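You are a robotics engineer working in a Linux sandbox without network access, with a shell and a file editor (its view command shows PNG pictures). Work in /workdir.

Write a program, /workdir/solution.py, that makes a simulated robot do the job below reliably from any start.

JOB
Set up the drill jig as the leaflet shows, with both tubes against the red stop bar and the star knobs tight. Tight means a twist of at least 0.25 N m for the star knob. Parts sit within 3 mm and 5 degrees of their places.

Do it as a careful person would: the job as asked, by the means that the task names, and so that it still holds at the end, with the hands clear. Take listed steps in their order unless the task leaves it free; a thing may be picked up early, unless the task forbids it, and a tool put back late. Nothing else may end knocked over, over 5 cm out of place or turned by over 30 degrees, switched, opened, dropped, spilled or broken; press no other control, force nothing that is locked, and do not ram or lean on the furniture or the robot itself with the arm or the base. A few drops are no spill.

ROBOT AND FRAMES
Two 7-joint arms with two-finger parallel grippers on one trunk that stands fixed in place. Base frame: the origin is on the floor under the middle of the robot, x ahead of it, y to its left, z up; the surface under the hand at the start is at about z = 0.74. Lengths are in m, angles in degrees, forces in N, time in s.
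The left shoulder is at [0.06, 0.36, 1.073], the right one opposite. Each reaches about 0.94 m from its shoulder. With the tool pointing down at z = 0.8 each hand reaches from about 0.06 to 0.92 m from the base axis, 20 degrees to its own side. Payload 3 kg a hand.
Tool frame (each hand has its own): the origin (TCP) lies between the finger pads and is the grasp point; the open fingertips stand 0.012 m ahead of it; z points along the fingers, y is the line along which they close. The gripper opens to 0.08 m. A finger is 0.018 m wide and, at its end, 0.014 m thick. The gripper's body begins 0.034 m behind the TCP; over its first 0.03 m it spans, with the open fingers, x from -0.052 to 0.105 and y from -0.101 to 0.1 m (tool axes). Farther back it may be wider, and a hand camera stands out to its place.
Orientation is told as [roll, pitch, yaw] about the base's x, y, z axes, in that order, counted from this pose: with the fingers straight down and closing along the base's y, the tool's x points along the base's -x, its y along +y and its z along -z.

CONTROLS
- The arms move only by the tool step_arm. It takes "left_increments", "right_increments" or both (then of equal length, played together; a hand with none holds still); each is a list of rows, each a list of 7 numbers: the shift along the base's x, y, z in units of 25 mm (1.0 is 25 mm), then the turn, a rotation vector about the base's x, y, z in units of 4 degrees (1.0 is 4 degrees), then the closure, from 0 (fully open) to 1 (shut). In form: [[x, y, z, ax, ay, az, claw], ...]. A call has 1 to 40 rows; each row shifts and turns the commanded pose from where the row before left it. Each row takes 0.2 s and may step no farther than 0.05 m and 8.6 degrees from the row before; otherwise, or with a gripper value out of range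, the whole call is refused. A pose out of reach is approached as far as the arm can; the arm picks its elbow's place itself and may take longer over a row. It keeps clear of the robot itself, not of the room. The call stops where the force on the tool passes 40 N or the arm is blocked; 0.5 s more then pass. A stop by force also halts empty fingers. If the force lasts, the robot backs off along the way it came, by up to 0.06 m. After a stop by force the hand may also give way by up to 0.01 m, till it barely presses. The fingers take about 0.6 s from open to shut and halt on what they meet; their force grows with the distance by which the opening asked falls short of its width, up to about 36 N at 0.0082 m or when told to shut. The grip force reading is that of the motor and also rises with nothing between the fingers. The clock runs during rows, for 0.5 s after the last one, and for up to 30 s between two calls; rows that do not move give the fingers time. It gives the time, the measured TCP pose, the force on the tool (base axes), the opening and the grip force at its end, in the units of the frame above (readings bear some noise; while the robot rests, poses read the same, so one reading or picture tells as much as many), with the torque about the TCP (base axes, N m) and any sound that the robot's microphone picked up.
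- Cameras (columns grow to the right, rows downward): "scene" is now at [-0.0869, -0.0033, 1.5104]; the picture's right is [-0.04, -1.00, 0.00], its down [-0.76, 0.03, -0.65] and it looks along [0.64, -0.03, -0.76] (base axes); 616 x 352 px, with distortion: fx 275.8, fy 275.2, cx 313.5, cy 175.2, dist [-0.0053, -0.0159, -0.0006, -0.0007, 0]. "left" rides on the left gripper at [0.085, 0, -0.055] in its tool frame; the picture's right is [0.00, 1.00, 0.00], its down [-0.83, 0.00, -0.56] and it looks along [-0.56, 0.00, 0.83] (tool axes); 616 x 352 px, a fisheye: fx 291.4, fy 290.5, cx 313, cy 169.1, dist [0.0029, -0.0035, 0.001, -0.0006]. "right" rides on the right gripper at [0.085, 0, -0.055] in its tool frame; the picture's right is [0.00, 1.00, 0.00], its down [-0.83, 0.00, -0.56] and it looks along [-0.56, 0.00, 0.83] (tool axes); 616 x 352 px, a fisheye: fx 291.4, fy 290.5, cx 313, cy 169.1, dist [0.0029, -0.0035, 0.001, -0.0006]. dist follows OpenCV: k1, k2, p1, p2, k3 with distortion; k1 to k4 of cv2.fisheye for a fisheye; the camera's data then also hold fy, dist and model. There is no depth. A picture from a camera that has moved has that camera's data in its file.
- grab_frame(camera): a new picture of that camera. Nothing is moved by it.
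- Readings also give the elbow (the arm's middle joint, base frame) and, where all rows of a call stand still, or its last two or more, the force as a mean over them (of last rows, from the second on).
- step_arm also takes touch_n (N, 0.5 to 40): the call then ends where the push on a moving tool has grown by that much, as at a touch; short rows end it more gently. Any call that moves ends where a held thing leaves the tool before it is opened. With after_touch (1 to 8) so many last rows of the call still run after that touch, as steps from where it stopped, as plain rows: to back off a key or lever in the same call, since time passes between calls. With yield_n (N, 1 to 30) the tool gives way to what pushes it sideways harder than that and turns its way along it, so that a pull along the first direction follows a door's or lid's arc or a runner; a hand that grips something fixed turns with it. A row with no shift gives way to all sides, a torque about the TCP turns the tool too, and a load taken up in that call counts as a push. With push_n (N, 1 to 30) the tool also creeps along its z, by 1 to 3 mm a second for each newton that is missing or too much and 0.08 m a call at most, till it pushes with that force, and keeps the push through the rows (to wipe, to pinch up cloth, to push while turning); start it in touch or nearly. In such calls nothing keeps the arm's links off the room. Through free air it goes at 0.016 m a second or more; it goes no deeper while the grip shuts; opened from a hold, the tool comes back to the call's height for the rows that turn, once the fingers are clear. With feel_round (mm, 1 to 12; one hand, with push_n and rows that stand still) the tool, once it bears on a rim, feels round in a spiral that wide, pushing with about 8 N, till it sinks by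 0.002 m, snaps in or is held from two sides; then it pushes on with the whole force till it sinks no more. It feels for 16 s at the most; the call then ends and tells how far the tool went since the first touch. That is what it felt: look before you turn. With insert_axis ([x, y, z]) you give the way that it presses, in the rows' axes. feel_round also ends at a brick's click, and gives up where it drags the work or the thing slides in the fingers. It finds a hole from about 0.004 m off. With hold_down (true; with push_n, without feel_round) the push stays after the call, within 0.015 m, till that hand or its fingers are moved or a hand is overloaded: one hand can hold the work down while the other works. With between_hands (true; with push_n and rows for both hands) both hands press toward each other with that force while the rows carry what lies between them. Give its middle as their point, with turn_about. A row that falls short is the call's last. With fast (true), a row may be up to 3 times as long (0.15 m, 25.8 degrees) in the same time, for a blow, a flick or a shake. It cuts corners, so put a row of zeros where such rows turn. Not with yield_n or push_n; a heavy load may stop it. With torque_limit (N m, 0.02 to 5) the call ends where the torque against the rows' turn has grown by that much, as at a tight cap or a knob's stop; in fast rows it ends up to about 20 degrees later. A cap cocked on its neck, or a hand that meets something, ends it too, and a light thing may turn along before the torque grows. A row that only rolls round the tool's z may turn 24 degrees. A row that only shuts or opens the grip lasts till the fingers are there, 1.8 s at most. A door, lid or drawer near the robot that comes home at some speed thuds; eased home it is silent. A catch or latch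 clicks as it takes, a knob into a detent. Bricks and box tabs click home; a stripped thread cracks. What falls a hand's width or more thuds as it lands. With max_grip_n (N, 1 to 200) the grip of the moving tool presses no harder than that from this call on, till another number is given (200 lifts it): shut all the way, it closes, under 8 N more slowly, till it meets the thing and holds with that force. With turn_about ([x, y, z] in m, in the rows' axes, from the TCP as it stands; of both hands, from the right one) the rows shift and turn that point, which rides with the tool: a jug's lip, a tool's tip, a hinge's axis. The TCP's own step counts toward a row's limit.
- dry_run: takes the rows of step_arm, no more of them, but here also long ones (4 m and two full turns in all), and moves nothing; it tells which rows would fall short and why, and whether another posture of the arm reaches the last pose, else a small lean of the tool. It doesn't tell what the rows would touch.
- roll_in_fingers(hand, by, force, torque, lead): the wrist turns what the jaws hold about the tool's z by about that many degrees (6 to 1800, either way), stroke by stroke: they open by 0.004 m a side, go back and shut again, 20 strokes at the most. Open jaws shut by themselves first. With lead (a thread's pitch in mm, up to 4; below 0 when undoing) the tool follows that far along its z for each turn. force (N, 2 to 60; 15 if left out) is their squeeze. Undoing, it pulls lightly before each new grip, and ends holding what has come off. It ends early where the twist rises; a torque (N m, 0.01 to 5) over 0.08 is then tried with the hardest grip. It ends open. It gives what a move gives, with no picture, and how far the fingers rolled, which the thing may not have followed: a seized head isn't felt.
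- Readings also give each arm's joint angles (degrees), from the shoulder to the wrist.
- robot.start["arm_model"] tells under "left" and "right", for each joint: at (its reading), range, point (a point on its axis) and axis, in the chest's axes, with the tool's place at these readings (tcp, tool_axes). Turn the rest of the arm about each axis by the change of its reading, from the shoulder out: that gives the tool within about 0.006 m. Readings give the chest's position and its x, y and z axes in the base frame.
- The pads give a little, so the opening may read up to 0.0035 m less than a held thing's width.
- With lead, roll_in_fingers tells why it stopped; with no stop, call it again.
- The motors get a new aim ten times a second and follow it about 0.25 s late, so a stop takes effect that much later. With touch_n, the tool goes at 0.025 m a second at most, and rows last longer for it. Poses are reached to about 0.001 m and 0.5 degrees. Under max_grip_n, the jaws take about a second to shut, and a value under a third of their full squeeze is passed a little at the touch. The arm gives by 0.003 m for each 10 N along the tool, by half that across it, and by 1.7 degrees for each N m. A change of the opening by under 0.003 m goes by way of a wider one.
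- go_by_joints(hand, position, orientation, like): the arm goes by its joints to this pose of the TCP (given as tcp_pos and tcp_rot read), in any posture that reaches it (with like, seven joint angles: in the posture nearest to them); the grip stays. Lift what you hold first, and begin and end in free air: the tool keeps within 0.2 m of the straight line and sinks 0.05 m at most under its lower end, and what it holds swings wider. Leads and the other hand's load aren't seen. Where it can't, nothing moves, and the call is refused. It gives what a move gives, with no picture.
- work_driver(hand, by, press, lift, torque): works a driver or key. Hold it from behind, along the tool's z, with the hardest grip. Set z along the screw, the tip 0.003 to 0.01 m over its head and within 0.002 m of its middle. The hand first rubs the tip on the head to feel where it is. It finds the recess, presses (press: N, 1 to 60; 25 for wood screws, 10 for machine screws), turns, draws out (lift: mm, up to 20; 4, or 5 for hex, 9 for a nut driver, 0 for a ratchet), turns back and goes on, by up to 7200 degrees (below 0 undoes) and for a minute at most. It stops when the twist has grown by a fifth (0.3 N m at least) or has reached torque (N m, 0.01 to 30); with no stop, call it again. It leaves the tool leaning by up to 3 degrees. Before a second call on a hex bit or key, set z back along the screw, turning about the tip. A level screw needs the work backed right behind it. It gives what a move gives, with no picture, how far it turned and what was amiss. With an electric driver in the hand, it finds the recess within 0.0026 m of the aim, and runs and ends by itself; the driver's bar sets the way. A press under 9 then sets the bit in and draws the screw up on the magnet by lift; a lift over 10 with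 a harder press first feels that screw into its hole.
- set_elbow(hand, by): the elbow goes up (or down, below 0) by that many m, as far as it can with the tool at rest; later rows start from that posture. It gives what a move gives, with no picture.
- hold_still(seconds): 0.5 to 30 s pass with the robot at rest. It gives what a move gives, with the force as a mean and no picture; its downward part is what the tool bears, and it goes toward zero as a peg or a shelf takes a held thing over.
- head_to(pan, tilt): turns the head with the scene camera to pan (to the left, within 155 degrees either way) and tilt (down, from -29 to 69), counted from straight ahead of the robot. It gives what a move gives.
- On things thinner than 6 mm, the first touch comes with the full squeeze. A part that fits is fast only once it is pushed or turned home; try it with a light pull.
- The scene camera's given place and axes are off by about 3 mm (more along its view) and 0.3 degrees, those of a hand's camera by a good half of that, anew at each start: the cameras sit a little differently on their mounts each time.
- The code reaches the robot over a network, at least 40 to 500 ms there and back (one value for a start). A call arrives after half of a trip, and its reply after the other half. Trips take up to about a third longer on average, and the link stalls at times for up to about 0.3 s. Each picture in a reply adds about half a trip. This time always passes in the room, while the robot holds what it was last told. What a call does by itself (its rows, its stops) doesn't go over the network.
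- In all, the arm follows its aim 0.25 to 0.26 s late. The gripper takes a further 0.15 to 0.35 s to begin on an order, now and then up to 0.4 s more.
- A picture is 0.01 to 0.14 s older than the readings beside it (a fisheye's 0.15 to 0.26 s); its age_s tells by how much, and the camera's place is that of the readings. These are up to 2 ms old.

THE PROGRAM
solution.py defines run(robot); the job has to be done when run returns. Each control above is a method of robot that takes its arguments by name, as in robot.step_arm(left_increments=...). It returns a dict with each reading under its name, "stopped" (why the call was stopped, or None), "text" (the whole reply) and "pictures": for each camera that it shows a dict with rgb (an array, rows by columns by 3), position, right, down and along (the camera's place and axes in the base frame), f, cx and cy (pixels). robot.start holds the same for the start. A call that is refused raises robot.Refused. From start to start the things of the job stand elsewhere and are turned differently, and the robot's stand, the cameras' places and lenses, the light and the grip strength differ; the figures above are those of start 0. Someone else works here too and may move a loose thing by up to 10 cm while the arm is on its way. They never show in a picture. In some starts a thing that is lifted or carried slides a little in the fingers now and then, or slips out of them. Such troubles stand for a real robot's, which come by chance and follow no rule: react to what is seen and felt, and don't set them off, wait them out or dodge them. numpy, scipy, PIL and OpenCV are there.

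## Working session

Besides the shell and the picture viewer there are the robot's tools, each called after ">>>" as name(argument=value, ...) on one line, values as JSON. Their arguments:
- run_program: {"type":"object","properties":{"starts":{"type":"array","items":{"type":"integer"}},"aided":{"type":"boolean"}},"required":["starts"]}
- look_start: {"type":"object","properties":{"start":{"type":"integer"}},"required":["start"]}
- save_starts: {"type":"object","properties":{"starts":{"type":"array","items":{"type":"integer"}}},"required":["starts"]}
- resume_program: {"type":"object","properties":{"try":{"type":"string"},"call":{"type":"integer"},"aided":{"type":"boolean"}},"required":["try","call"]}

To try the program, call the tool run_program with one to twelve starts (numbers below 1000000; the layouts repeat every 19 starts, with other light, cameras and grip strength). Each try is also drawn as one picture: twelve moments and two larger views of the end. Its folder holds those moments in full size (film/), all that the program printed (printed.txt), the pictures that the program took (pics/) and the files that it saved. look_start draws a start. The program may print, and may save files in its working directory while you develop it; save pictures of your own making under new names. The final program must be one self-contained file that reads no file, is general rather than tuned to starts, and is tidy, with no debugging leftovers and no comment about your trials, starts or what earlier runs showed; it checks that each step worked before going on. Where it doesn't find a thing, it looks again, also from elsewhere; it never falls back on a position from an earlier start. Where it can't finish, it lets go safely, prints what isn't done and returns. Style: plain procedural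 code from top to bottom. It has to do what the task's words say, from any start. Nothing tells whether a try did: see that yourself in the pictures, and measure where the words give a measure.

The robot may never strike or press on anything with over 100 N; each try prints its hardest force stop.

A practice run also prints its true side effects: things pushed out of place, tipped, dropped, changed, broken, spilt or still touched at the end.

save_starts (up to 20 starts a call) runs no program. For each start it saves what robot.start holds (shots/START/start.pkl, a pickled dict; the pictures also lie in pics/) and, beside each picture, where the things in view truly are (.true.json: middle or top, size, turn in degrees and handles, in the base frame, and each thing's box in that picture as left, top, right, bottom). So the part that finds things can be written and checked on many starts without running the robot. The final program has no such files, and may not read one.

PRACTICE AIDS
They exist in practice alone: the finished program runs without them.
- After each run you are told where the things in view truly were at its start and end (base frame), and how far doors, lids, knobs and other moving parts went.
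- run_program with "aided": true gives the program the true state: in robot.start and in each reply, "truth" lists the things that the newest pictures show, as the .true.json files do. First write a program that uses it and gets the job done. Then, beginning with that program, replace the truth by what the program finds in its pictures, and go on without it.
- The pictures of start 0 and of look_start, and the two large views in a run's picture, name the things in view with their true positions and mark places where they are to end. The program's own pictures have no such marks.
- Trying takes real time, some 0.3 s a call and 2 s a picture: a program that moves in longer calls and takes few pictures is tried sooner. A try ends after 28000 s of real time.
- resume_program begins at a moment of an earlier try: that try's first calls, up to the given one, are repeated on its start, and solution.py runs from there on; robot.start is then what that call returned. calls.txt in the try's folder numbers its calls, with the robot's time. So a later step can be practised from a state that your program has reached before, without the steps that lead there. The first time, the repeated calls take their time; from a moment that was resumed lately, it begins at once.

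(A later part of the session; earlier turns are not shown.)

```bash
cd /workdir && cat src/20_camera.py src/25_room.py src/30_arm.py
```

```text
# ---------------------------------------------------------------------------- pictures

def project(picture, points):
    """Pixel places of points given in the base frame."""
    x, y, z = np.moveaxis((points - picture["pose"][:3, 3]) @ picture["pose"][:3, :3], -1, 0)
    k = picture["dist"]
    if picture["model"] == "fisheye":
        off = np.hypot(x, y) + 1e-12
        theta = np.arctan2(off, z)
        t2 = theta * theta
        scale = theta * (1 + t2 * (k[0] + t2 * (k[1] + t2 * (k[2] + t2 * k[3])))) / off
        u, v = x * scale, y * scale
    else:
        a, b = x / np.maximum(z, MM), y / np.maximum(z, MM)
        r2 = np.minimum(a * a + b * b, 3)
        scale = 1 + r2 * (k[0] + r2 * (k[1] + r2 * k[4]))
        u = a * scale + 2 * k[2] * a * b + k[3] * (r2 + 2 * a * a)
        v = b * scale + k[2] * (r2 + 2 * b * b) + 2 * k[3] * a * b
    return np.stack([picture["cx"] + picture["f"] * u, picture["cy"] + picture["fy"] * v], -1)


def sample(image, pixels, how=cv2.INTER_LINEAR):
    """The image's values at pixel places of any layout; zero outside the image."""
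    flat = pixels.reshape(-1, 2).astype(np.float32)
    padded = np.vstack([flat, np.zeros((-len(flat) % 256, 2), np.float32)]).reshape(-1, 256, 2)
    values = cv2.remap(image, padded, None, how)
    return values.reshape(-1, *image.shape[2:])[:len(flat)].reshape(*pixels.shape[:-1], *image.shape[2:])


def silhouette(picture, solids, pose, grow=0):
    mask = np.zeros(picture["rgb"].shape[:2], np.uint8)
    for solid in solids:
        half = len(solid["corners"]) // 2
        ends = [np.arange(2 * half), np.r_[np.roll(np.arange(half), 1), np.roll(np.arange(half), 1) + half]]
        corners = apply(pose, solid["corners"])
        lines = [(corners[ends[0]], corners[ends[1]]), (corners[:half], corners[half:])]
        points = np.vstack([a + (b - a) * s for a, b in lines for s in np.arange(6) / 6])
        points = points[(points - picture["pose"][:3, 3]) @ picture["pose"][:3, 2] > 0]
        if len(points):
            cv2.fillConvexPoly(mask, cv2.convexHull(np.round(project(picture, points) * 8).astype(np.int32)), 1, shift=3)
    if grow:
        mask = cv2.dilate(mask, cv2.getStructuringElement(cv2.MORPH_ELLIPSE, (2 * grow + 1,) * 2))
    return mask > 0


def develop(raw, camera):
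    """A picture with its corrected pose, its edge and colour maps, and the area free of the hand."""
    picture = {key: raw[key] for key in ("rgb", "f", "fy", "cx", "cy", "dist", "model")}
    given = np.eye(4)
    given[:3] = np.array([raw["right"], raw["down"], raw["along"], raw["position"]]).T
    picture.update(camera=camera, given=given, pose=world["bias"][camera] @ given @ world["mount"][camera])
    rows, columns = np.indices(raw["rgb"].shape[:2])
    free = (np.minimum(rows, rows.max() - rows) > 3) & (np.minimum(columns, columns.max() - columns) > 3)
    if camera in HANDS:
        free &= np.hypot(columns - raw["cx"], rows - raw["cy"]) < raw["f"]
        free &= ~silhouette(picture, fingers(opening(camera)) + HAND_BODY[:1], tool_pose(camera), 3)
    picture["free"] = free.astype(np.float32)
    return analyse(picture)


def edge_map(tone):
    """Edges as vectors of twice their normal's angle, of a length from 0 to 1."""
    soft = cv2.GaussianBlur(tone, (0, 0), 0.6)
    gx, gy = (cv2.Sobel(soft, cv2.CV_32F, *order) / 8 for order in ((1, 0), (0, 1)))
    tensor = np.dstack([(gx * gx - gy * gy).sum(2), (2 * gx * gy).sum(2), (gx * gx + gy * gy).sum(2)])
    tensor = cv2.GaussianBlur(tensor, (0, 0), 0.8)
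    return tensor[..., :2] / (tensor[..., 2:] + 25)


def analyse(picture):
    rgb = picture["rgb"].astype(np.float32)
    # Changes of hue count for more than changes of brightness, which may be mere shadows.
    tone = 100 * np.log(rgb + 25)
    picture["tone"] = 3 * tone - 2 * tone.mean(2, keepdims=True)
    picture["edges"] = edge_map(picture["tone"]) * picture["free"][..., None]

    # Colours are measured against the bench's wood, which takes out the light and the colour cast.
    logs = np.log(cv2.GaussianBlur(rgb, (0, 0), 0.8) + 6)
    colour = np.dstack([logs[..., 0] - logs[..., 1], logs[..., 1] - logs[..., 2], logs.mean(2)])
    wood = ((np.abs(colour[..., 0] - 0.27) < 0.17) & (np.abs(colour[..., 1] - 0.45) < 0.25)
            & (colour[..., 2] > 3.8) & (picture["free"] > 0))
    if wood.mean() > 0.08:
        world["wood"][picture["camera"]] = np.median(colour[wood], axis=0)
    reference = world["wood"].get(picture["camera"], np.array([0.25, 0.42, 4.6]))
    picture["colour"] = (colour - reference).astype(np.float32)
    return picture


def ramp(values, zero, one):
    return np.clip((values - zero) / (one - zero), 0, 1)


def colour_map(picture, name):
    """How much each pixel looks like the named material, from 0 to 1."""
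    if name not in picture:
        red, yellow, light = np.moveaxis(picture["colour"], -1, 0)
        plain = ramp(np.abs(red + 0.15), 0.35, 0.22) * ramp(yellow, -0.6, -0.48)
        grey = plain * ramp(yellow, -0.06, -0.2)
        picture[name] = picture["free"] * {
            "not wood": lambda: 1 - ramp(np.abs(red), 0.16, 0.08) * ramp(np.abs(yellow), 0.22, 0.12),
            "red": lambda: ramp(red, 0.25, 0.45),
            "blue": lambda: ramp(red, -0.5, -0.7) * ramp(yellow, -0.4, -0.55),
            "grey": lambda: grey,
            "steel": lambda: grey * ramp(light, -0.95, -0.6),
            "white": lambda: grey * ramp(light, -0.05, 0.15),
            "black": lambda: plain * ramp(light, -0.35, -0.6) * ramp(yellow, 0.0, -0.15),
            "brass": lambda: ramp(yellow - 0.8 * red.clip(0), 0.04, 0.09) * ramp(np.abs(red), 0.3, 0.2),
        }[name]().astype(np.float32)
    return picture[name]


# ---------------------------------------------------------------------------- fitting shapes to pictures

def seen_edges(picture, form, pose, cover=()):
    """The shape's edge points in view: places, pixels, outward pixel normals, and which lie on the outline."""
    eye = picture["pose"][:3, 3]
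    local_eye = apply(inverse(pose), eye)
    front_a, front_b = (np.sum((local_eye - form["points"]) * form[face], 1) > 0 for face in ("face_a", "face_b"))
    chosen = np.nonzero(np.where(form["smooth"], front_a != front_b, front_a | front_b))[0]
    chosen = chosen[~hidden(form["solids"], local_eye, form["points"][chosen])]
    points = apply(pose, form["points"][chosen])
    keep = np.ones(len(points), bool)
    for other, other_pose in cover:
        back = inverse(other_pose)
        keep &= ~hidden(other["solids"], apply(back, eye), apply(back, points))
    chosen, points = chosen[keep], points[keep]
    pixels = project(picture, points)
    along = project(picture, points + form["ways"][chosen] @ pose[:3, :3].T * 0.2 * MM) - pixels
    normals = unit(np.c_[-along[:, 1], along[:, 0]])
    outward = (form["face_a"][chosen] + form["face_b"][chosen]) @ pose[:3, :3].T
    flip = np.sum((project(picture, points + outward * 0.2 * MM) - pixels) * normals, 1) < 0
    normals[flip] *= -1
    return points, pixels, normals, (front_a != front_b)[chosen]


def nearest_edges(picture, pixels, normals, reach):
    """How far along each normal the picture's edge lies, and how far it can be trusted."""
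    steps = np.arange(-reach - 1, reach + 1.01, 0.5)
    line = pixels[:, None] + steps[None, :, None] * normals[:, None]
    across = np.c_[-normals[:, 1], normals[:, 0]][:, None]
    profile = sum(sample(picture["tone"], line + s * across, cv2.INTER_CUBIC) for s in (-1, 0, 1)) / 3
    slope = np.linalg.norm(profile[:, 2:] - profile[:, :-2], axis=2)
    middle = slope[:, 1:-1]
    merit = middle * (middle >= slope[:, 2:]) * (middle >= slope[:, :-2]) * np.exp(-0.5 * (steps[2:-2] / reach) ** 2)
    best, row = merit.argmax(1), np.arange(len(pixels))
    before, peak, after = slope[row, best], slope[row, best + 1], slope[row, best + 2]
    offset = steps[best + 2] + 0.25 * np.clip((before - after) / (before - 2 * peak + after - 1e-6), -1, 1)
    usable = sample(picture["free"], pixels + offset[:, None] * normals) > 0.99
    return offset, ramp(peak, 2, 14) * usable * (merit.max(1) > 0)


def edge_equations(picture, form, pose, reach, cover):
    """Weighted equations between small shifts of the shape's points and the edges in the picture."""
    points, pixels, normals, _ = seen_edges(picture, form, pose, cover)
    usable = sample(picture["free"], pixels) > 0.99 if len(points) else np.zeros(0, bool)
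    if not usable.any():
        return np.zeros((0, 3)), np.zeros((0, 3)), np.zeros(0), np.zeros(0)
    points, pixels, normals = points[usable], pixels[usable], normals[usable]
    offset, trust = nearest_edges(picture, pixels, normals, reach)
    gains = np.stack([np.sum((project(picture, points + step * 0.1 * MM) - pixels) * normals, 1) * 10
                      for step in np.eye(3)], 1)
    return points, gains, offset, trust


def motion_gains(points, gains, centre, axes):
    """Pixels per millimetre along, and per degree about, three axes through a centre."""
    return np.c_[gains @ axes, np.cross(points - centre, gains) @ axes / MM * math.radians(1)]


def moved(pose, centre, axes, motion):
    return shift(*(centre + axes @ motion[:3] * MM)) @ spin(np.radians(axes @ motion[3:])) @ shift(*-centre) @ pose


def solve(rows, offset, trust, reach, spread, so_far):
    """One robust step; spread tells how far each unknown may be expected to move in all."""
    stiffness = np.diag(4 / (np.asarray(spread, float) + 1e-4) ** 2)
    step = np.zeros(len(so_far))
    for scale in (reach, reach / 2, reach / 4, reach / 4):
        weighted = rows.T * (trust / (1 + ((offset - rows @ step) / scale) ** 2))
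        step = np.linalg.solve(weighted @ rows + stiffness, weighted @ offset - stiffness @ so_far)
    return step


def align(pictures, form, pose, spread, reaches=(4, 3, 2, 2), axes=np.eye(3), cover=()):
    """Moves the pose onto the edges in the pictures. Spread: mm along and degrees about the axes."""
    total = np.zeros(6)
    for reach in reaches:
        centre = apply(pose, form["middle"])
        points, gains, offset, trust = (np.concatenate(part) for part in
                                        zip(*[edge_equations(p, form, pose, reach, cover) for p in pictures]))
        step = solve(motion_gains(points, gains, centre, axes), offset, trust, reach, spread, total)
        pose = moved(pose, centre, axes, step)
        total += step
    return pose


def likeness(picture, form, pose, material, offsets=np.zeros((1, 3)), cover=()):
    """For each offset of the pose: how well the edges agree, the colour inside and outside, and the share in view."""
    _, pixels, normals, outline = seen_edges(picture, form, pose, cover)
    if outline.sum() < 8:
        return np.zeros((4, len(offsets)))
    if len(offsets) > 1:
        pixels, normals, outline = (part[::len(outline) // 120 + 1] for part in (pixels, normals, outline))
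    centre = apply(pose, form["middle"])
    pixels = pixels + (project(picture, centre + offsets) - project(picture, centre))[:, None]
    doubled = np.c_[normals[:, 0] ** 2 - normals[:, 1] ** 2, 2 * normals[:, 0] * normals[:, 1]]
    weight = np.where(outline, 1.0, 0.5) * (sample(picture["free"], pixels) > 0.99)
    edge = np.sum(np.sum(sample(picture["edges"], pixels) * doubled, 2) * weight, 1) / (weight.sum(1) + 5)
    paint = colour_map(picture, material)
    share = weight * outline
    inner, outer = (np.sum(sample(paint, pixels + s * normals) * share, 1) / (share.sum(1) + 3) for s in (-2.5, 3.0))
    return np.array([edge, inner, outer, (weight > 0).mean(1)])


# ---------------------------------------------------------------------------- room for the hand

MARGINS = (0, 2, 4, 6, 8, 12)
BODY_POINTS = np.vstack([skin(HAND_BODY[:3], 7), skin(HAND_BODY[3:], 14)])
FINGER_POINTS = skin(fingers(0.02), 4)


def cells_of(points):
    """Row and column of each point in the maps of heights."""
    corner = world["plate"][:2, 3] - (0.45, 0.8)
    return np.clip(np.round((points[..., :2] - corner) / CELL).astype(int), 0, (499, 799))


def places_of(cells):
    return world["plate"][:2, 3] - (0.45, 0.8) + cells * CELL


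def height_maps(things):
    """How high the things reach over each cell of the bench, once for each margin round them."""
    heights = np.full((500, 800), world["table"], np.float32)
    heights[cells_of(world["plate"][:3, 3] + BINS_BEHIND)[0]:] += BINS_HEIGHT
    for thing in things:
        pose = thing["pose"]
        for solid in SHAPES[thing["kind"]]["solids"]:
            span = cells_of(apply(pose, solid["corners"]))
            box = tuple(slice(low, high + 1) for low, high in zip(span.min(0), span.max(0)))
            normals = solid["normals"] @ pose[:3, :3].T
            room = solid["offsets"] + normals @ pose[:3, 3] - places_of(np.dstack(np.mgrid[box])) @ normals[:, :2].T
            slope = np.where(np.abs(normals[:, 2]) < 1e-6, 1e-6, normals[:, 2])
            top, bottom = (room / slope)[..., slope > 0].min(-1), (room / slope)[..., slope < 0].max(-1)
            heights[box] = np.maximum(heights[box], np.where(top > bottom, top, 0))
    return [cv2.dilate(heights, cv2.getStructuringElement(cv2.MORPH_ELLIPSE, (margin + 1,) * 2)) for margin in MARGINS]


def room_under(points, heights):
    rows, columns = cells_of(points).T
    return points[:, 2] - heights[rows, columns]


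def hand_points(width):
    spread = FINGER_POINTS + np.sign(FINGER_POINTS) * (0, width / 2 - 0.01, 0)
    return np.vstack([spread, BODY_POINTS])


def clearance(pose, width, maps):
    """By how many millimetres sideways the hand, so far open, clears the things; below zero where it meets one."""
    points = apply(pose, hand_points(width))
    lowest = points[:, 2] - np.where(np.arange(len(points)) < len(FINGER_POINTS), 1, 3) * MM
    rows, columns = cells_of(points).T
    clear = -1
    for margin, heights in zip(MARGINS, maps):
        if (lowest < heights[rows, columns]).any():
            break
        clear = margin
    return clear


# ---------------------------------------------------------------------------- readings and simple moves

def order(control, **arguments):
    """Calls one of the robot's controls and keeps its readings."""
    reply = getattr(world["robot"], control)(**arguments)
    if "left_tcp_pos" in reply:
        world["reading"] = reply
    return reply


def tool_pose(hand):
    pose = shift(*world["reading"][hand + "_tcp_pos"])
    pose[:3, :3] = Rotation.from_euler("xyz", world["reading"][hand + "_tcp_rot"], degrees=True).as_matrix()
    return world["bias"][hand] @ pose @ DOWN


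def opening(hand):
    return world["reading"][hand + "_opening"]


def joints(hand):
    return np.array(world["reading"][hand + "_joint angles"])


def take_picture(camera):
    return develop(order("grab_frame", camera=camera)["pictures"][camera], camera)


def row(hand, move=(0, 0, 0), rotation=(0, 0, 0)):
    return [float(v) for v in (*np.divide(move, 0.025), *np.divide(rotation, 4), world["claw"][hand])]


def rows_through(hand, poses, stride=0.04):
    rows, here = [], tool_pose(hand)
    for pose in poses:
        move, rotation = pose[:3, 3] - here[:3, 3], turn_between(here, pose)
        count = max(1, math.ceil(length(move) / stride), math.ceil(length(rotation) / 8))
        rows += [row(hand, move / count, rotation / count)] * count
        here = pose
    return rows


def play(hand, rows, **options):
    """Runs the rows; returns why they were stopped, or None."""
    for first in range(0, len(rows), 40):
        stopped = order("step_arm", **{hand + "_increments": rows[first:first + 40]}, **options)["stopped"]
        if stopped:
            return stopped
    return None


def arrived(hand, pose, within=6 * MM):
    here = tool_pose(hand)
    return length(here[:3, 3] - pose[:3, 3]) < within and length(turn_between(here, pose)) < 3


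def glide(hand, *poses, stride=0.04, rest=0, **options):
    """Moves in straight lines through the poses; tells whether the last one was reached."""
    for _ in range(2):
        if play(hand, rows_through(hand, poses, stride) + [row(hand)] * rest, **options):
            return False
        if arrived(hand, poses[-1]):
            return True
        if length(tool_pose(hand)[:3, 3] - poses[-1][:3, 3]) > 0.02:
            break
        poses = poses[-1:]
    return False


def settle(hand, pose, within=0.6 * MM, tries=5):
    """Takes out the millimetre or two by which a move misses its aim."""
    for _ in range(tries):
        here = tool_pose(hand)
        miss, twist = pose[:3, 3] - here[:3, 3], turn_between(here, pose)
        if length(miss[:2]) < within and abs(miss[2]) < 2 * within and length(twist) < 0.6:
            break
        if length(miss) > 0.01 or length(twist) > 5 or play(hand, [row(hand, 0.7 * miss, 0.7 * twist)]):
            break


def set_opening(hand, width):
    world["claw"][hand] = float(np.clip(1 - width / 0.08, 0, 1))
    if abs(opening(hand) - width) > MM:
        play(hand, [row(hand)] * 2)


def in_reach(hand, *poses):
    rows, here = [], tool_pose(hand)
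    for pose in poses:
        rows.append(row(hand, pose[:3, 3] - here[:3, 3], turn_between(here, pose)))
        here = pose
    try:
        return "every row is in reach" in order("dry_run", **{hand + "_increments": rows})
    except world["robot"].Refused:
        return False


# ---------------------------------------------------------------------------- the arm's postures

def arm_chain(hand, angles):
    """For rows of joint angles: the tool's axes and place, and each joint's axis and place."""
    arm = world["arms"][hand]
    rotation, offset = np.tile(np.eye(3), (len(angles), 1, 1)), np.zeros((len(angles), 3)) + world["chest"]
    axes, points = [], []
    for axis, point, change in zip(unit(np.array(arm["axis"])), arm["point"], np.radians(angles - arm["at"]).T):
        axes.append(rotation @ axis)
        points.append(rotation @ point + offset)
        cross = np.cross(np.eye(3), axis)
        rotation = rotation @ (np.eye(3) + np.sin(change)[:, None, None] * cross
                               + (1 - np.cos(change))[:, None, None] * (cross @ cross))
        offset = points[-1] - rotation @ point
    return (rotation @ np.transpose(arm["tool_axes"]), rotation @ arm["tcp"] + offset,
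            np.stack(axes, 1), np.stack(points, 1))


def reach_from(hand, poses, angles):
    """Bends each row of joint angles toward its pose; returns them and what they miss in metres."""
    low, high = np.transpose(world["arms"][hand]["range"])
    angles, misses = angles.copy(), np.ones(len(angles))
    for _ in range(30):
        busy = misses > 0.2 * MM
        if not busy.any():
            break
        rotation, place, axes, points = arm_chain(hand, angles[busy])
        twist = Rotation.from_matrix(poses[busy, :3, :3] @ rotation.transpose(0, 2, 1)).as_rotvec()
        miss = np.c_[poses[busy, :3, 3] - place, 0.2 * twist]
        gains = np.concatenate([np.cross(axes, place[:, None] - points), 0.2 * axes], 2)
        gains *= np.where((angles[busy] <= low + 3) | (angles[busy] >= high - 3), 0.2, 1)[..., None]
        step = gains @ np.linalg.solve(gains.transpose(0, 2, 1) @ gains + 2e-4 * np.eye(6), miss[..., None])
        step = np.degrees(step[..., 0])
        step /= np.maximum(1, np.abs(step).max(1, keepdims=True) / 25)
        angles[busy], misses[busy] = np.clip(angles[busy] + step, low + 3, high - 3), np.linalg.norm(miss, axis=1)
    return angles, misses


def postures(hand, poses):
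    """The easiest joint angles for each pose, and their strain (infinite when out of reach)."""
    poses = np.array(poses)
    arm = world["arms"][hand]
    low, high = np.transpose(arm["range"])
    shoulder = np.array(arm["point"][0]) + world["chest"]
    away = poses[:, :3, 3] - shoulder
    bearing = np.degrees(np.arctan2(away[:, 1], away[:, 0])) * arm["axis"][0][2]
    seeds = []
    for swing in (0, -50, 50):
        seed = np.tile([0.0, 15, swing, 125, 0, 40, (low[6] + high[6]) / 2], (len(poses), 1))
        seed[:, 0] = bearing - swing
        rotation, _, axes, _ = arm_chain(hand, seed)
        twist = Rotation.from_matrix(poses[:, :3, :3] @ rotation.transpose(0, 2, 1)).as_rotvec(degrees=True)
        seed[:, 6] = np.clip(seed[:, 6] + np.sum(twist * axes[:, 6], 1), low[6] + 10, high[6] - 10)
        seeds.append(seed)
    angles, miss = reach_from(hand, np.tile(poses, (len(seeds), 1, 1)), np.vstack(seeds))
    rotation, place, _, points = arm_chain(hand, angles)
    room = np.minimum(angles - low, high - angles)
    stretch = np.linalg.norm(points[:, 4] - shoulder, axis=1)
    strain = (3 * (ramp(room, 25, 3) ** 2).sum(1) + 3 * ramp(stretch, 0.69, 0.72) ** 2
              + (angles[:, 2] / 70) ** 2 + (angles[:, 4] / 80) ** 2)
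    wrist_room = np.minimum(*[room_under(p, world["maps"][-1]) for p in (points[:, 4], (points[:, 4] + points[:, 3]) / 2)])
    strain[(miss > MM) | (stretch > 0.714) | (wrist_room < 0.07)] = np.inf
    strain, angles = strain.reshape(len(seeds), -1), angles.reshape(len(seeds), -1, 7)
    best, each = strain.argmin(0), np.arange(len(poses))
    return angles[best, each], strain[best, each]


def swing_to(hand, pose, like):
    """Goes to the pose by the joints, in a posture like the given one."""
    angles = reach_from(hand, pose[None], like[None])[0][0]
    aim = inverse(world["bias"][hand]) @ pose @ DOWN
    try:
        order("go_by_joints", hand=hand, position=aim[:3, 3].tolist(), like=angles.tolist(),
              orientation=Rotation.from_matrix(aim[:3, :3]).as_euler("xyz", degrees=True).tolist())
    except world["robot"].Refused:
        return False
    return arrived(hand, pose)


def staging(pose, height):
    """The pose raised to the height and drawn back from the leaflet, where the hand can swing freely."""
    x, y, z = pose[:3, 3]
    return placed_at(pose, (min(x, world["plate"][0, 3] + 0.04), y, max(z, height)))


def withdraw(hand, height):
    here = tool_pose(hand)
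    stage = staging(here, height)
    if not arrived(hand, stage):
        glide(hand, placed_at(here, (*here[:2, 3], stage[2, 3])), stage)


def go_to(hand, pose, like=None):
    """Takes the hand to the pose by a way above everything on the bench."""
    if like is None:
        angles, strain = postures(hand, [pose])
        if not np.isfinite(strain[0]):
            return False
        like = angles[0]
    make_way(hand)
    height = world["table"] + 0.2
    withdraw(hand, height)
    stage = staging(pose, height)
    return swing_to(hand, stage, like) and glide(hand, placed_at(pose, (*pose[:2, 3], stage[2, 3])), pose, rest=3)


def park(hand):
    home = placed_at(DOWN, (0.42, 0.5 * SIDE[hand], 1.06))
    if not arrived(hand, home, 0.03):
        withdraw(hand, world["table"] + 0.24)
        if not swing_to(hand, home, postures(hand, [home])[0][0]):
            glide(hand, home)


def make_way(hand):
    park("right" if hand == "left" else "left")


def viewing(place, distance, attitude):
    """The tool pose with that attitude whose camera looks at the place from the distance."""
    return placed_at(attitude, place - attitude[:3, :3] @ (CAMERA_PLACE + distance * CAMERA_VIEW))


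def look_at(hand, place, distance, attitude):
    """A picture of the place, in a list, with the tool as near to the attitude as reach and room allow."""
    outward = heading(place - np.array(world["arms"][hand]["point"][0]) - world["chest"])
    poses, costs = [], []
    set_opening(hand, 0.08)
    for lean, yaw, nearer in itertools.product((0, 12, 24, 36, -12), (0, -25, 25, -60, 60, -110, 110, 180), (1, 0.85)):
        leaning = turn("z", outward) @ turn("y", -lean) @ turn("z", yaw - outward) @ attitude
        poses.append(viewing(place, distance * nearer, leaning))
        costs.append(abs(lean) / 20 + math.sqrt(abs(yaw) / 30) + 5 * (1 - nearer))
    angles, strain = postures(hand, poses)
    costs = costs + strain + [np.inf if clearance(pose, opening(hand), world["maps"]) < 8 else 0 for pose in poses]
    for i in np.argsort(costs)[:3]:
        if np.isfinite(costs[i]) and go_to(hand, poses[i], angles[i]):
            return [take_picture(hand)]
    return []
```

```bash
cd /workdir && cat src/35_find.py src/40_setup.py
```

```text
# ---------------------------------------------------------------------------- finding things

# How well a part's shape has to agree with pictures from afar, from close by, and in its seat.
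FAR_SCORE, CLOSE_SCORE, SEATED_SCORE = (dict(zip(COUNTS, scores)) for scores in (
    (0.5, 0.5, 0.6, 0.52, 0.48, 0.4, 0.52),
    (0.75, 0.78, 0.7, 0.56, 0.56, 0.45, 0.5),
    (0.7, 0.75, 0.55, 0.46, 0.42, 0.42, 0.48)))


def grid(reach, step, heights=(0,)):
    span = np.arange(-reach, reach + step / 2, step)
    return np.array(list(itertools.product(span, span, heights))) * MM


def footprint(solids, pose, half):
    """The solids seen from above, on a square of cells round the origin."""
    cells = np.zeros((2 * half + 1,) * 2, np.float32)
    for solid in solids:
        outline = np.round((apply(pose, solid["corners"])[:, 1::-1] / CELL + half) * 8).astype(np.int32)
        cv2.fillConvexPoly(cells, cv2.convexHull(outline), 1.0, shift=3)
    return cells


def top_view(pictures, material, height, area):
    """Colour and edges of all pictures, merged on a level plane over an area (two corners)."""
    xs, ys = (np.arange(low, high, CELL, dtype=np.float32) for low, high in zip(*area))
    total, weights = np.zeros((len(xs), len(ys), 3), np.float32), np.full((len(xs), len(ys), 1), 1e-4, np.float32)
    for picture in pictures:
        eye = picture["pose"][:3, 3]
        span = 1.5 * (eye[2] - height)
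        rows, columns = (slice(*np.searchsorted(v, (c - span, c + span))) for v, c in zip((xs, ys), eye))
        plane = np.stack(np.broadcast_arrays(xs[rows, None], ys[columns], height), -1)
        if min(plane.shape) < 3:
            continue
        pixels = project(picture, plane)
        weight = (sample(picture["free"], pixels) > 0.99) * ((eye[2] - height) / np.sum((plane - eye) ** 2, -1)) ** 4
        weight = cv2.erode(weight.astype(np.float32), np.ones((3, 3)))[..., None]
        total[rows, columns] += weight * np.dstack([sample(colour_map(picture, material), pixels),
                                                    edge_map(0.5 * sample(picture["tone"], pixels))])
        weights[rows, columns] += weight
    return total / weights


def spot(pictures, form, material, height, yaws, area, count):
    """Rough poses of a shape from its outline seen from above: the best few, as (score, x, y, height, yaw)."""
    half = math.ceil(form["radius"] / CELL) + 6
    view = top_view(pictures, material, height, area)
    found = []
    for yaw in yaws:
        face = footprint(form["solids"], turn("z", yaw) @ shift(*-form["middle"]), half)
        ring = cv2.dilate(face, np.ones((9, 9))) - cv2.dilate(face, np.ones((3, 3)))
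        edges = edge_map(20 * face[..., None].repeat(3, 2))
        inner, outer, *lines = (
            cv2.filter2D(view[..., layer], -1, kernel, borderType=cv2.BORDER_REPLICATE) for layer, kernel in
            ((0, face / face.sum()), (0, ring / ring.sum()), (1, edges[..., 0]), (2, edges[..., 1])))
        score = inner * (1 - 0.7 * outer + (2 if half > 40 else 0.5) * sum(lines) / np.hypot(*edges.T).sum())
        for i, j in np.argwhere((score > 0.15) & (score >= cv2.dilate(score, np.ones((7, 7))))):
            found.append((float(score[i, j]), area[0][0] + i * CELL, area[0][1] + j * CELL, height, yaw))
    best = []
    for item in sorted(found, reverse=True):
        if len(best) < count and all(math.dist(item[1:3], other[1:3]) > 0.016 for other in best):
            best.append(item)
    return best


def best_views(pictures, place, count=3):
    """The pictures that show the place largest and free of the hand, and a weight for each."""
    around = place + np.array([(0, 0, 0), (1, 0, 0), (-1, 0, 0), (0, 1, 0), (0, -1, 0)]) * 0.015
    weights = []
    for picture in pictures:
        away = picture["pose"][:3, 3] - place
        weights.append(sample(picture["free"], project(picture, around)).mean() ** 2 * away[2] / length(away) ** 3)
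    chosen = [i for i in np.argsort(weights)[::-1][:count] if weights[i] > 0.15 * max(weights)]
    return [pictures[i] for i in chosen], np.array([weights[i] for i in chosen])


def agreement(views, form, pose, material, offsets=np.zeros((1, 3)), cover=()):
    """How well the shape, at each offset from the pose, agrees with the weighted pictures: up to about 1."""
    total, weights = np.zeros(len(offsets)), 1e-6
    for picture, weight in zip(*views):
        edge, inner, outer, share = likeness(picture, form, pose, material, offsets, cover)
        total += weight * share * (0.7 * edge + 0.45 * (inner - 0.6 * outer)) * ramp(inner, -0.1, 0.35)
        weights += weight * np.maximum(share, 0.4)
    return total / weights


def bench_area():
    middle = world["plate"][:2, 3]
    return middle - (0.25, 0.595), middle + (0.3, 0.595)


def overlap(kind, pose, things):
    """Whether a part at this pose would take up the same room as one of the things."""
    for thing in things:
        for (a, pose_a), (b, pose_b) in itertools.permutations(((kind, pose), (thing["kind"], thing["pose"]))):
            core = SHAPES[a]["middle"] + 0.7 * (SHAPES[a]["points"] - SHAPES[a]["middle"])
            if inside(SHAPES[b]["solids"], apply(inverse(pose_b) @ pose_a, core)).mean() > 0.12:
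                return True
    return False


def find_fixture(pictures, kind, area):
    """Finds something that stands on the bench roughly square to the robot, and adds it to the things."""
    form, material = SHAPES[kind], MATERIALS[kind]
    outline = LEAFLET_FOOT if kind == "leaflet" else form
    level = world["table"] + np.ptp(outline["solids"][0]["corners"][:, 2])
    best = (0.35, None)
    for _, x, y, _, yaw in spot(pictures, outline, material, level, range(-20, 21, 2), area, 8):
        pose = shift(x, y, world["table"] - form["corners"][:, 2].min()) @ turn("z", yaw) @ shift(*-outline["middle"][:2])
        if not overlap(kind, pose, world["things"]):
            views = best_views(pictures, pose[:3, 3], 4)
            pose = align(views[0], form, pose, (10, 10, 0, 0, 0, 3))
            best = max(best, (agreement(views, form, pose, material)[0], pose), key=lambda item: item[0])
    if best[1] is not None:
        world["things"].append({"kind": kind, "pose": best[1], "state": "fixed"})
    return best[1]


def floor_heights(place):
    """The heights of the topmost level faces at the place on which something can stand."""
    heights = {world["table"]}
    for thing in world["things"]:
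        if thing["state"] == "fixed" and thing["kind"] != "leaflet":
            local = apply(inverse(thing["pose"]), np.r_[place[:2], 0])[:2]
            for solid in SHAPES[thing["kind"]]["solids"]:
                low, high = solid["corners"].min(0), solid["corners"].max(0)
                if min(high[:2] - low[:2]) > 0.03 and all((local > low[:2]) & (local < high[:2])):
                    heights.add(thing["pose"][2, 3] + high[2])
    return sorted(heights)[-2:]


def cover_near(things, place):
    """The parts close enough to the place to hide some of it."""
    return [(SHAPES[thing["kind"]], thing["pose"]) for thing in things if thing["state"] != "fixed"
            and length(thing["pose"][:2, 3] - place[:2]) < SHAPES[thing["kind"]]["radius"] + 0.04]


def fit_part(pictures, kind, x, y, cover):
    """The best pose of a part near a spot, in whichever way it may lie, with its score."""
    form, material = SHAPES[kind], MATERIALS[kind]
    offsets = grid(6, 1.5) if form["radius"] < 0.03 else grid(9, 1.8)
    views = best_views(pictures, np.array([x, y, world["table"] + 0.015]))
    found = []
    for lie, (rest, repeat, _) in enumerate(LIES[kind]):
        guesses = []
        for floor, yaw in itertools.product(floor_heights((x, y)), range(0, repeat, 10 if lie == 0 else 20)):
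            pose = shift(x, y, floor) @ turn("z", yaw) @ rest
            scores = agreement((views[0][:2], views[1][:2]), form, pose, material, offsets, cover)
            guesses.append((scores.max(), shift(*offsets[scores.argmax()]) @ pose))
        for _, pose in sorted(guesses, key=lambda guess: -guess[0])[:2]:
            pose = align(views[0], form, pose, (4, 4, 0, 0, 0, 10), (4, 3, 2, 2), cover=cover)
            found.append((agreement(views, form, pose, material, cover=cover)[0] - 0.03 * bool(lie), pose))
    return max(found, key=lambda item: item[0])


def fit_tube(pictures, x, y, z, yaw):
    """The best pose of a tube near a rough one, level or with one end raised, with its score."""
    form = SHAPES["tube"]
    views = best_views(pictures, np.array([x, y, z]), 5)
    found = []
    for slope in (0, -10, 10):
        pose = shift(x, y, z) @ turn("z", yaw) @ turn("x", slope)
        offsets = np.array(list(itertools.product(range(-6, 7, 2), range(-16, 17, 2), range(-8, 13, 4)))) * MM
        offsets = offsets @ pose[:3, :3].T
        pose = shift(*offsets[agreement(views, form, pose, "steel", offsets).argmax()]) @ pose
        pose = align(views[0], form, pose, (5, 10, 8, 6, 0, 4), (5, 4, 3, 2, 2), pose[:3, :3])
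        found.append((agreement(views, form, pose, "steel")[0], pose))
    return max(found, key=lambda item: item[0])


def misses_at(kind, pose):
    """How often such a part was not found at this place from close by."""
    return sum(what == kind and length(place - middle_of(kind, pose)) < 0.012 for what, place in world["misses"])


def find_parts(pictures, kind, count, area, others):
    """Up to so many parts of a kind in the area, apart from the other things."""
    form, material = SHAPES[kind], MATERIALS[kind]
    rest, repeat, _ = LIES[kind][0]
    heights = (0.013, 0.028) if kind == "tube" else (0.7 * form["corners"][:, 2].max(),)
    spots = [item for height in heights for item in
             spot(pictures, form, material, world["table"] + height, range(0, repeat, 4 if kind == "tube" else 12), area, 40)]
    found = []
    for _, x, y, z, yaw in sorted(spots, reverse=True):
        rough = shift(x, y, z if kind == "tube" else floor_heights((x, y))[-1]) @ turn("z", yaw) @ rest
        if len(found) < count + 6 and not overlap(kind, rough, others):
            found.append(fit_tube(pictures, x, y, z, yaw) if kind == "tube" else
                         fit_part(pictures, kind, x, y, cover_near(others, (x, y))))
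    chosen = []
    for score, pose in sorted(found, key=lambda item: -item[0]):
        on_bench = all((pose[:2, 3] > bench_area()[0]) & (pose[:2, 3] < bench_area()[1]))
        if score > FAR_SCORE[kind] and on_bench and not overlap(kind, pose, others + chosen):
            chosen.append({"kind": kind, "pose": pose, "state": "loose", "score": score - 0.2 * misses_at(kind, pose)})
    return sorted(chosen, key=lambda part: -part["score"])[:count]


def best_fit(pictures, kind, poses, offsets, spread, cover):
    """The pose that fits close pictures best, beginning from each of the poses at each offset; and its score."""
    form, views = SHAPES[kind], (pictures, np.ones(len(pictures)))
    # A sheen can take the colour out of a face, so whatever isn't the bench's wood will do as well.
    materials = ("not wood", MATERIALS[kind])
    scores = np.max([[agreement(views, form, pose, material, offsets, cover) for pose in poses] for material in materials], 0)
    i, j = np.unravel_index(scores.argmax(), scores.shape)
    pose = align(pictures, form, shift(*offsets[j]) @ poses[i], spread, cover=cover)
    return pose, max(agreement(views, form, pose, material, cover=cover)[0] for material in materials)


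def refit(pictures, thing):
    """A part's pose fitted afresh to close pictures, and its score. From a single one, its height is kept."""
    kind, pose = thing["kind"], thing["pose"]
    yaws = (0, -5, 5, -10, 10)
    if kind in ROUND and abs(pose[2, 2]) > 0.9:
        yaws = range(0, LIES[kind][0][1], 10)
    spread = (3, 3, 3 * (len(pictures) > 1), 0, 0, 5 * (len(yaws) > 1))
    return best_fit(pictures, kind, [turned(kind, pose, yaw) for yaw in yaws], grid(4, 1), spread,
                    cover_near(without(thing), pose[:3, 3]))


def in_seat(kind, pose, seat):
    """Whether a part sits in its seat. A tube may yet be short of the bar, and a knob high on its stud."""
    x, y, z = np.abs(apply(inverse(seat), pose[:3, 3])) / (1, 6 if kind == "tube" else 1, 5 if kind == "star knob" else 1)
    axis = 2 if kind in ROUND else 1
    askew_by = angle(pose[:3, axis], seat[:3, axis])
    upright = kind == "tube" or pose[2, 2] > 0.99
    return max(math.hypot(x, y), z) < 2.5 * MM and min(askew_by, 180 - askew_by) < 5 and upright


# ---------------------------------------------------------------------------- the plate and the cameras

def find_plate():
    """Finds the plate and the leaflet behind it with the head's camera, turning the head if need be."""
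    for pan, tilt in ((None, None), (0, 48), (0, 60), (25, 48), (-25, 48), (0, 36)):
        if pan is not None:
            order("head_to", pan=pan, tilt=tilt)
        pictures = [take_picture("scene")]
        world["things"] = []
        plate = find_fixture(pictures, "plate", ((0.2, -0.5), (1.0, 0.5)))
        if plate is not None:
            world["plate"] = plate
            if find_fixture(pictures, "leaflet", bench_area()) is not None:
                return True
    return False


def fit_mount(hand, pictures, plate, rise):
    """Fits the plate's pose and the camera's seat on the hand together; the plate may rise by so many mm."""
    total = np.zeros(12)
    for reach in (8, 6, 4, 3, 2, 2, 1.5):
        rows, misses, trusts = [], [], []
        for picture in pictures:
            points, gains, offset, trust = edge_equations(picture, PLATE, plate, reach, ())
            rows.append(np.c_[motion_gains(points, gains, plate[:3, 3], np.eye(3)),
                              -motion_gains(points, gains, picture["pose"][:3, 3], picture["pose"][:3, :3])])
            misses.append(offset)
            trusts.append(trust)
        step = solve(np.vstack(rows), np.concatenate(misses), np.concatenate(trusts), reach,
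                     (20, 20, rise, 0.1, 0.1, 5, 2, 2, 2, 0.1, 0.1, 0.1), total)
        total += step
        plate = moved(plate, plate[:3, 3], np.eye(3), step[:6])
        world["mount"][hand] = world["mount"][hand] @ shift(*step[6:9] * MM) @ spin(np.radians(step[9:]))
        for picture in pictures:
            picture["pose"] = picture["given"] @ world["mount"][hand]
    return plate


def feel_plate(hand, plate):
    """The height of the plate's face as the shut fingertips feel it, or None."""
    spots = [plate @ shift(x, y, FINGERTIP + 0.01) @ turn("z", yaw) @ DOWN for x, y, yaw in
             ((-0.045, 0, 0), (0, 0.125, 90), (0, 0.125, -90), (0, -0.125, 90), (0, -0.125, -90))]
    angles, strain = postures(hand, spots)
    strain += [np.inf if clearance(spot, 0, world["maps"]) < 8 else 0 for spot in spots]
    set_opening(hand, 0)
    height, best = None, strain.argmin()
    if np.isfinite(strain[best]) and go_to(hand, spots[best], angles[best]):
        if play(hand, [row(hand, (0, 0, -0.8 * MM))] * 24, touch_n=4):
            height = tool_pose(hand)[2, 3] - FINGERTIP
        glide(hand, shift(z=0.09) @ spots[best])
    set_opening(hand, 0.08)
    return height


def calibrate(hand):
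    """Looks at the plate from all sides and feels it, to learn where it is and how the camera sits."""
    plate, pictures = world["plate"], []
    for yaw, pitch in ((0, 25), (-90, -5), (-170, 5), (70, 15)):
        pictures += look_at(hand, plate[:3, 3], 0.245, turn("z", yaw * SIDE[hand]) @ turn("y", pitch) @ DOWN)
    if len(pictures) < 3:
        return None
    views, offsets = (pictures, np.ones(len(pictures))), grid(20, 2)
    plate = shift(*offsets[agreement(views, PLATE, plate, "grey", offsets).argmax()]) @ plate
    plate = fit_mount(hand, pictures, plate, 10)
    height = feel_plate(hand, plate)
    if height is not None and abs(height - plate[2, 3]) < 0.008:
        plate = fit_mount(hand, pictures, placed_at(plate, (*plate[:2, 3], height)), 0)
    return plate if agreement(views, PLATE, plate, "grey")[0] > 0.4 else None


def calibrate_hands():
    """Calibrates both hands; the left one's view of the plate sets the frame that both then work in."""
    for hand in HANDS:
        plate = calibrate(hand)
        if plate is None:
            plate = calibrate(hand)
        if plate is None:
            return False
        if hand == "left":
            world["plate"] = world["things"][0]["pose"] = plate
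            world["table"] = plate[2, 3] - PLATE_THICKNESS * MM
        else:
            world["bias"][hand] = shift(*(world["plate"][:3, 3] - plate[:3, 3]))
        world["maps"] = height_maps(world["things"])
    return True


# ---------------------------------------------------------------------------- surveying the bench

def survey(aside=0.0):
    """Pictures from above of the whole bench; aside shifts the viewpoints for a second opinion."""
    pictures = []
    for hand in sorted(HANDS, key=lambda hand: tool_pose(hand)[2, 3]):
        for x, y in ((-0.14, 0.1), (0.02, 0.13), (0.17, 0.12), (0.17, 0.38), (0.02, 0.41), (-0.14, 0.38)):
            place = np.r_[world["plate"][:2, 3] + (x + aside, (y + aside) * SIDE[hand]), world["table"]]
            pictures += look_at(hand, place, 0.3, turn("y", 25) @ DOWN)
    return pictures


def parts(state, kind=None):
    return [thing for thing in world["things"] if thing["state"] == state and kind in (None, thing["kind"])]


def without(thing):
    return [other for other in world["things"] if other is not thing]


def missing_parts():
    return {kind: count - len(parts("loose", kind) + parts("fitted", kind)) for kind, count in COUNTS.items()
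            if count > len(parts("loose", kind) + parts("fitted", kind))}


def take_stock():
    """Finds the racks and every loose part afresh, looking again from elsewhere while one is missing."""
    pictures = []
    for aside in (0, -0.06, 0.05):
        pictures += survey(aside)
        if not pictures:
            continue
        for kind in ("small rack", "tube rack"):
            if not parts("fixed", kind):
                find_fixture(pictures, kind, bench_area())
        leaflet = parts("fixed", "leaflet")[0]
        views, _ = best_views(pictures, leaflet["pose"][:3, 3], 5)
        leaflet["pose"] = align(views, LEAFLET, leaflet["pose"], (10, 10, 0, 0, 0, 2), (10, 6, 4, 3, 2))
        world["things"] = parts("fixed") + parts("fitted")
        for kind, count in missing_parts().items():
            world["things"] += find_parts(pictures, kind, count, bench_area(), world["things"])
        world["maps"] = height_maps(world["things"])
        if not missing_parts():
            break


def find_again(thing, seat):
    """Looks for a part that isn't where it was thought to be: in its seat, round about, and then all over."""
    kind, place = thing["kind"], middle_of(thing["kind"], thing["pose"])
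    hand = "left" if place[1] > 0 else "right"
    place = np.r_[min(place[0], world["plate"][0, 3] + 0.17), place[1], world["table"] + 0.02]
    pictures = [picture for yaw in (45, -45, 0) for picture in
                look_at(hand, place, 0.26, turn("z", yaw) @ turn("y", 15 if yaw else 35) @ DOWN)]
    world["things"] = without(thing)
    if pictures and length(place[:2] - seat[:2, 3]) < 0.1:
        pose, score = refit(pictures, {"kind": kind, "pose": seat})
        if score > 0.9 * SEATED_SCORE[kind] and in_seat(kind, pose, seat):
            world["things"].append({"kind": kind, "pose": pose, "state": "loose"})
            return
    if pictures:
        found = find_parts(pictures, kind, 1, (place[:2] - 0.2, place[:2] + 0.2), world["things"])
        world["things"] += [part for part in found if misses_at(kind, part["pose"]) < 2]
    world["maps"] = height_maps(world["things"])
    if kind in missing_parts():
        take_stock()
```

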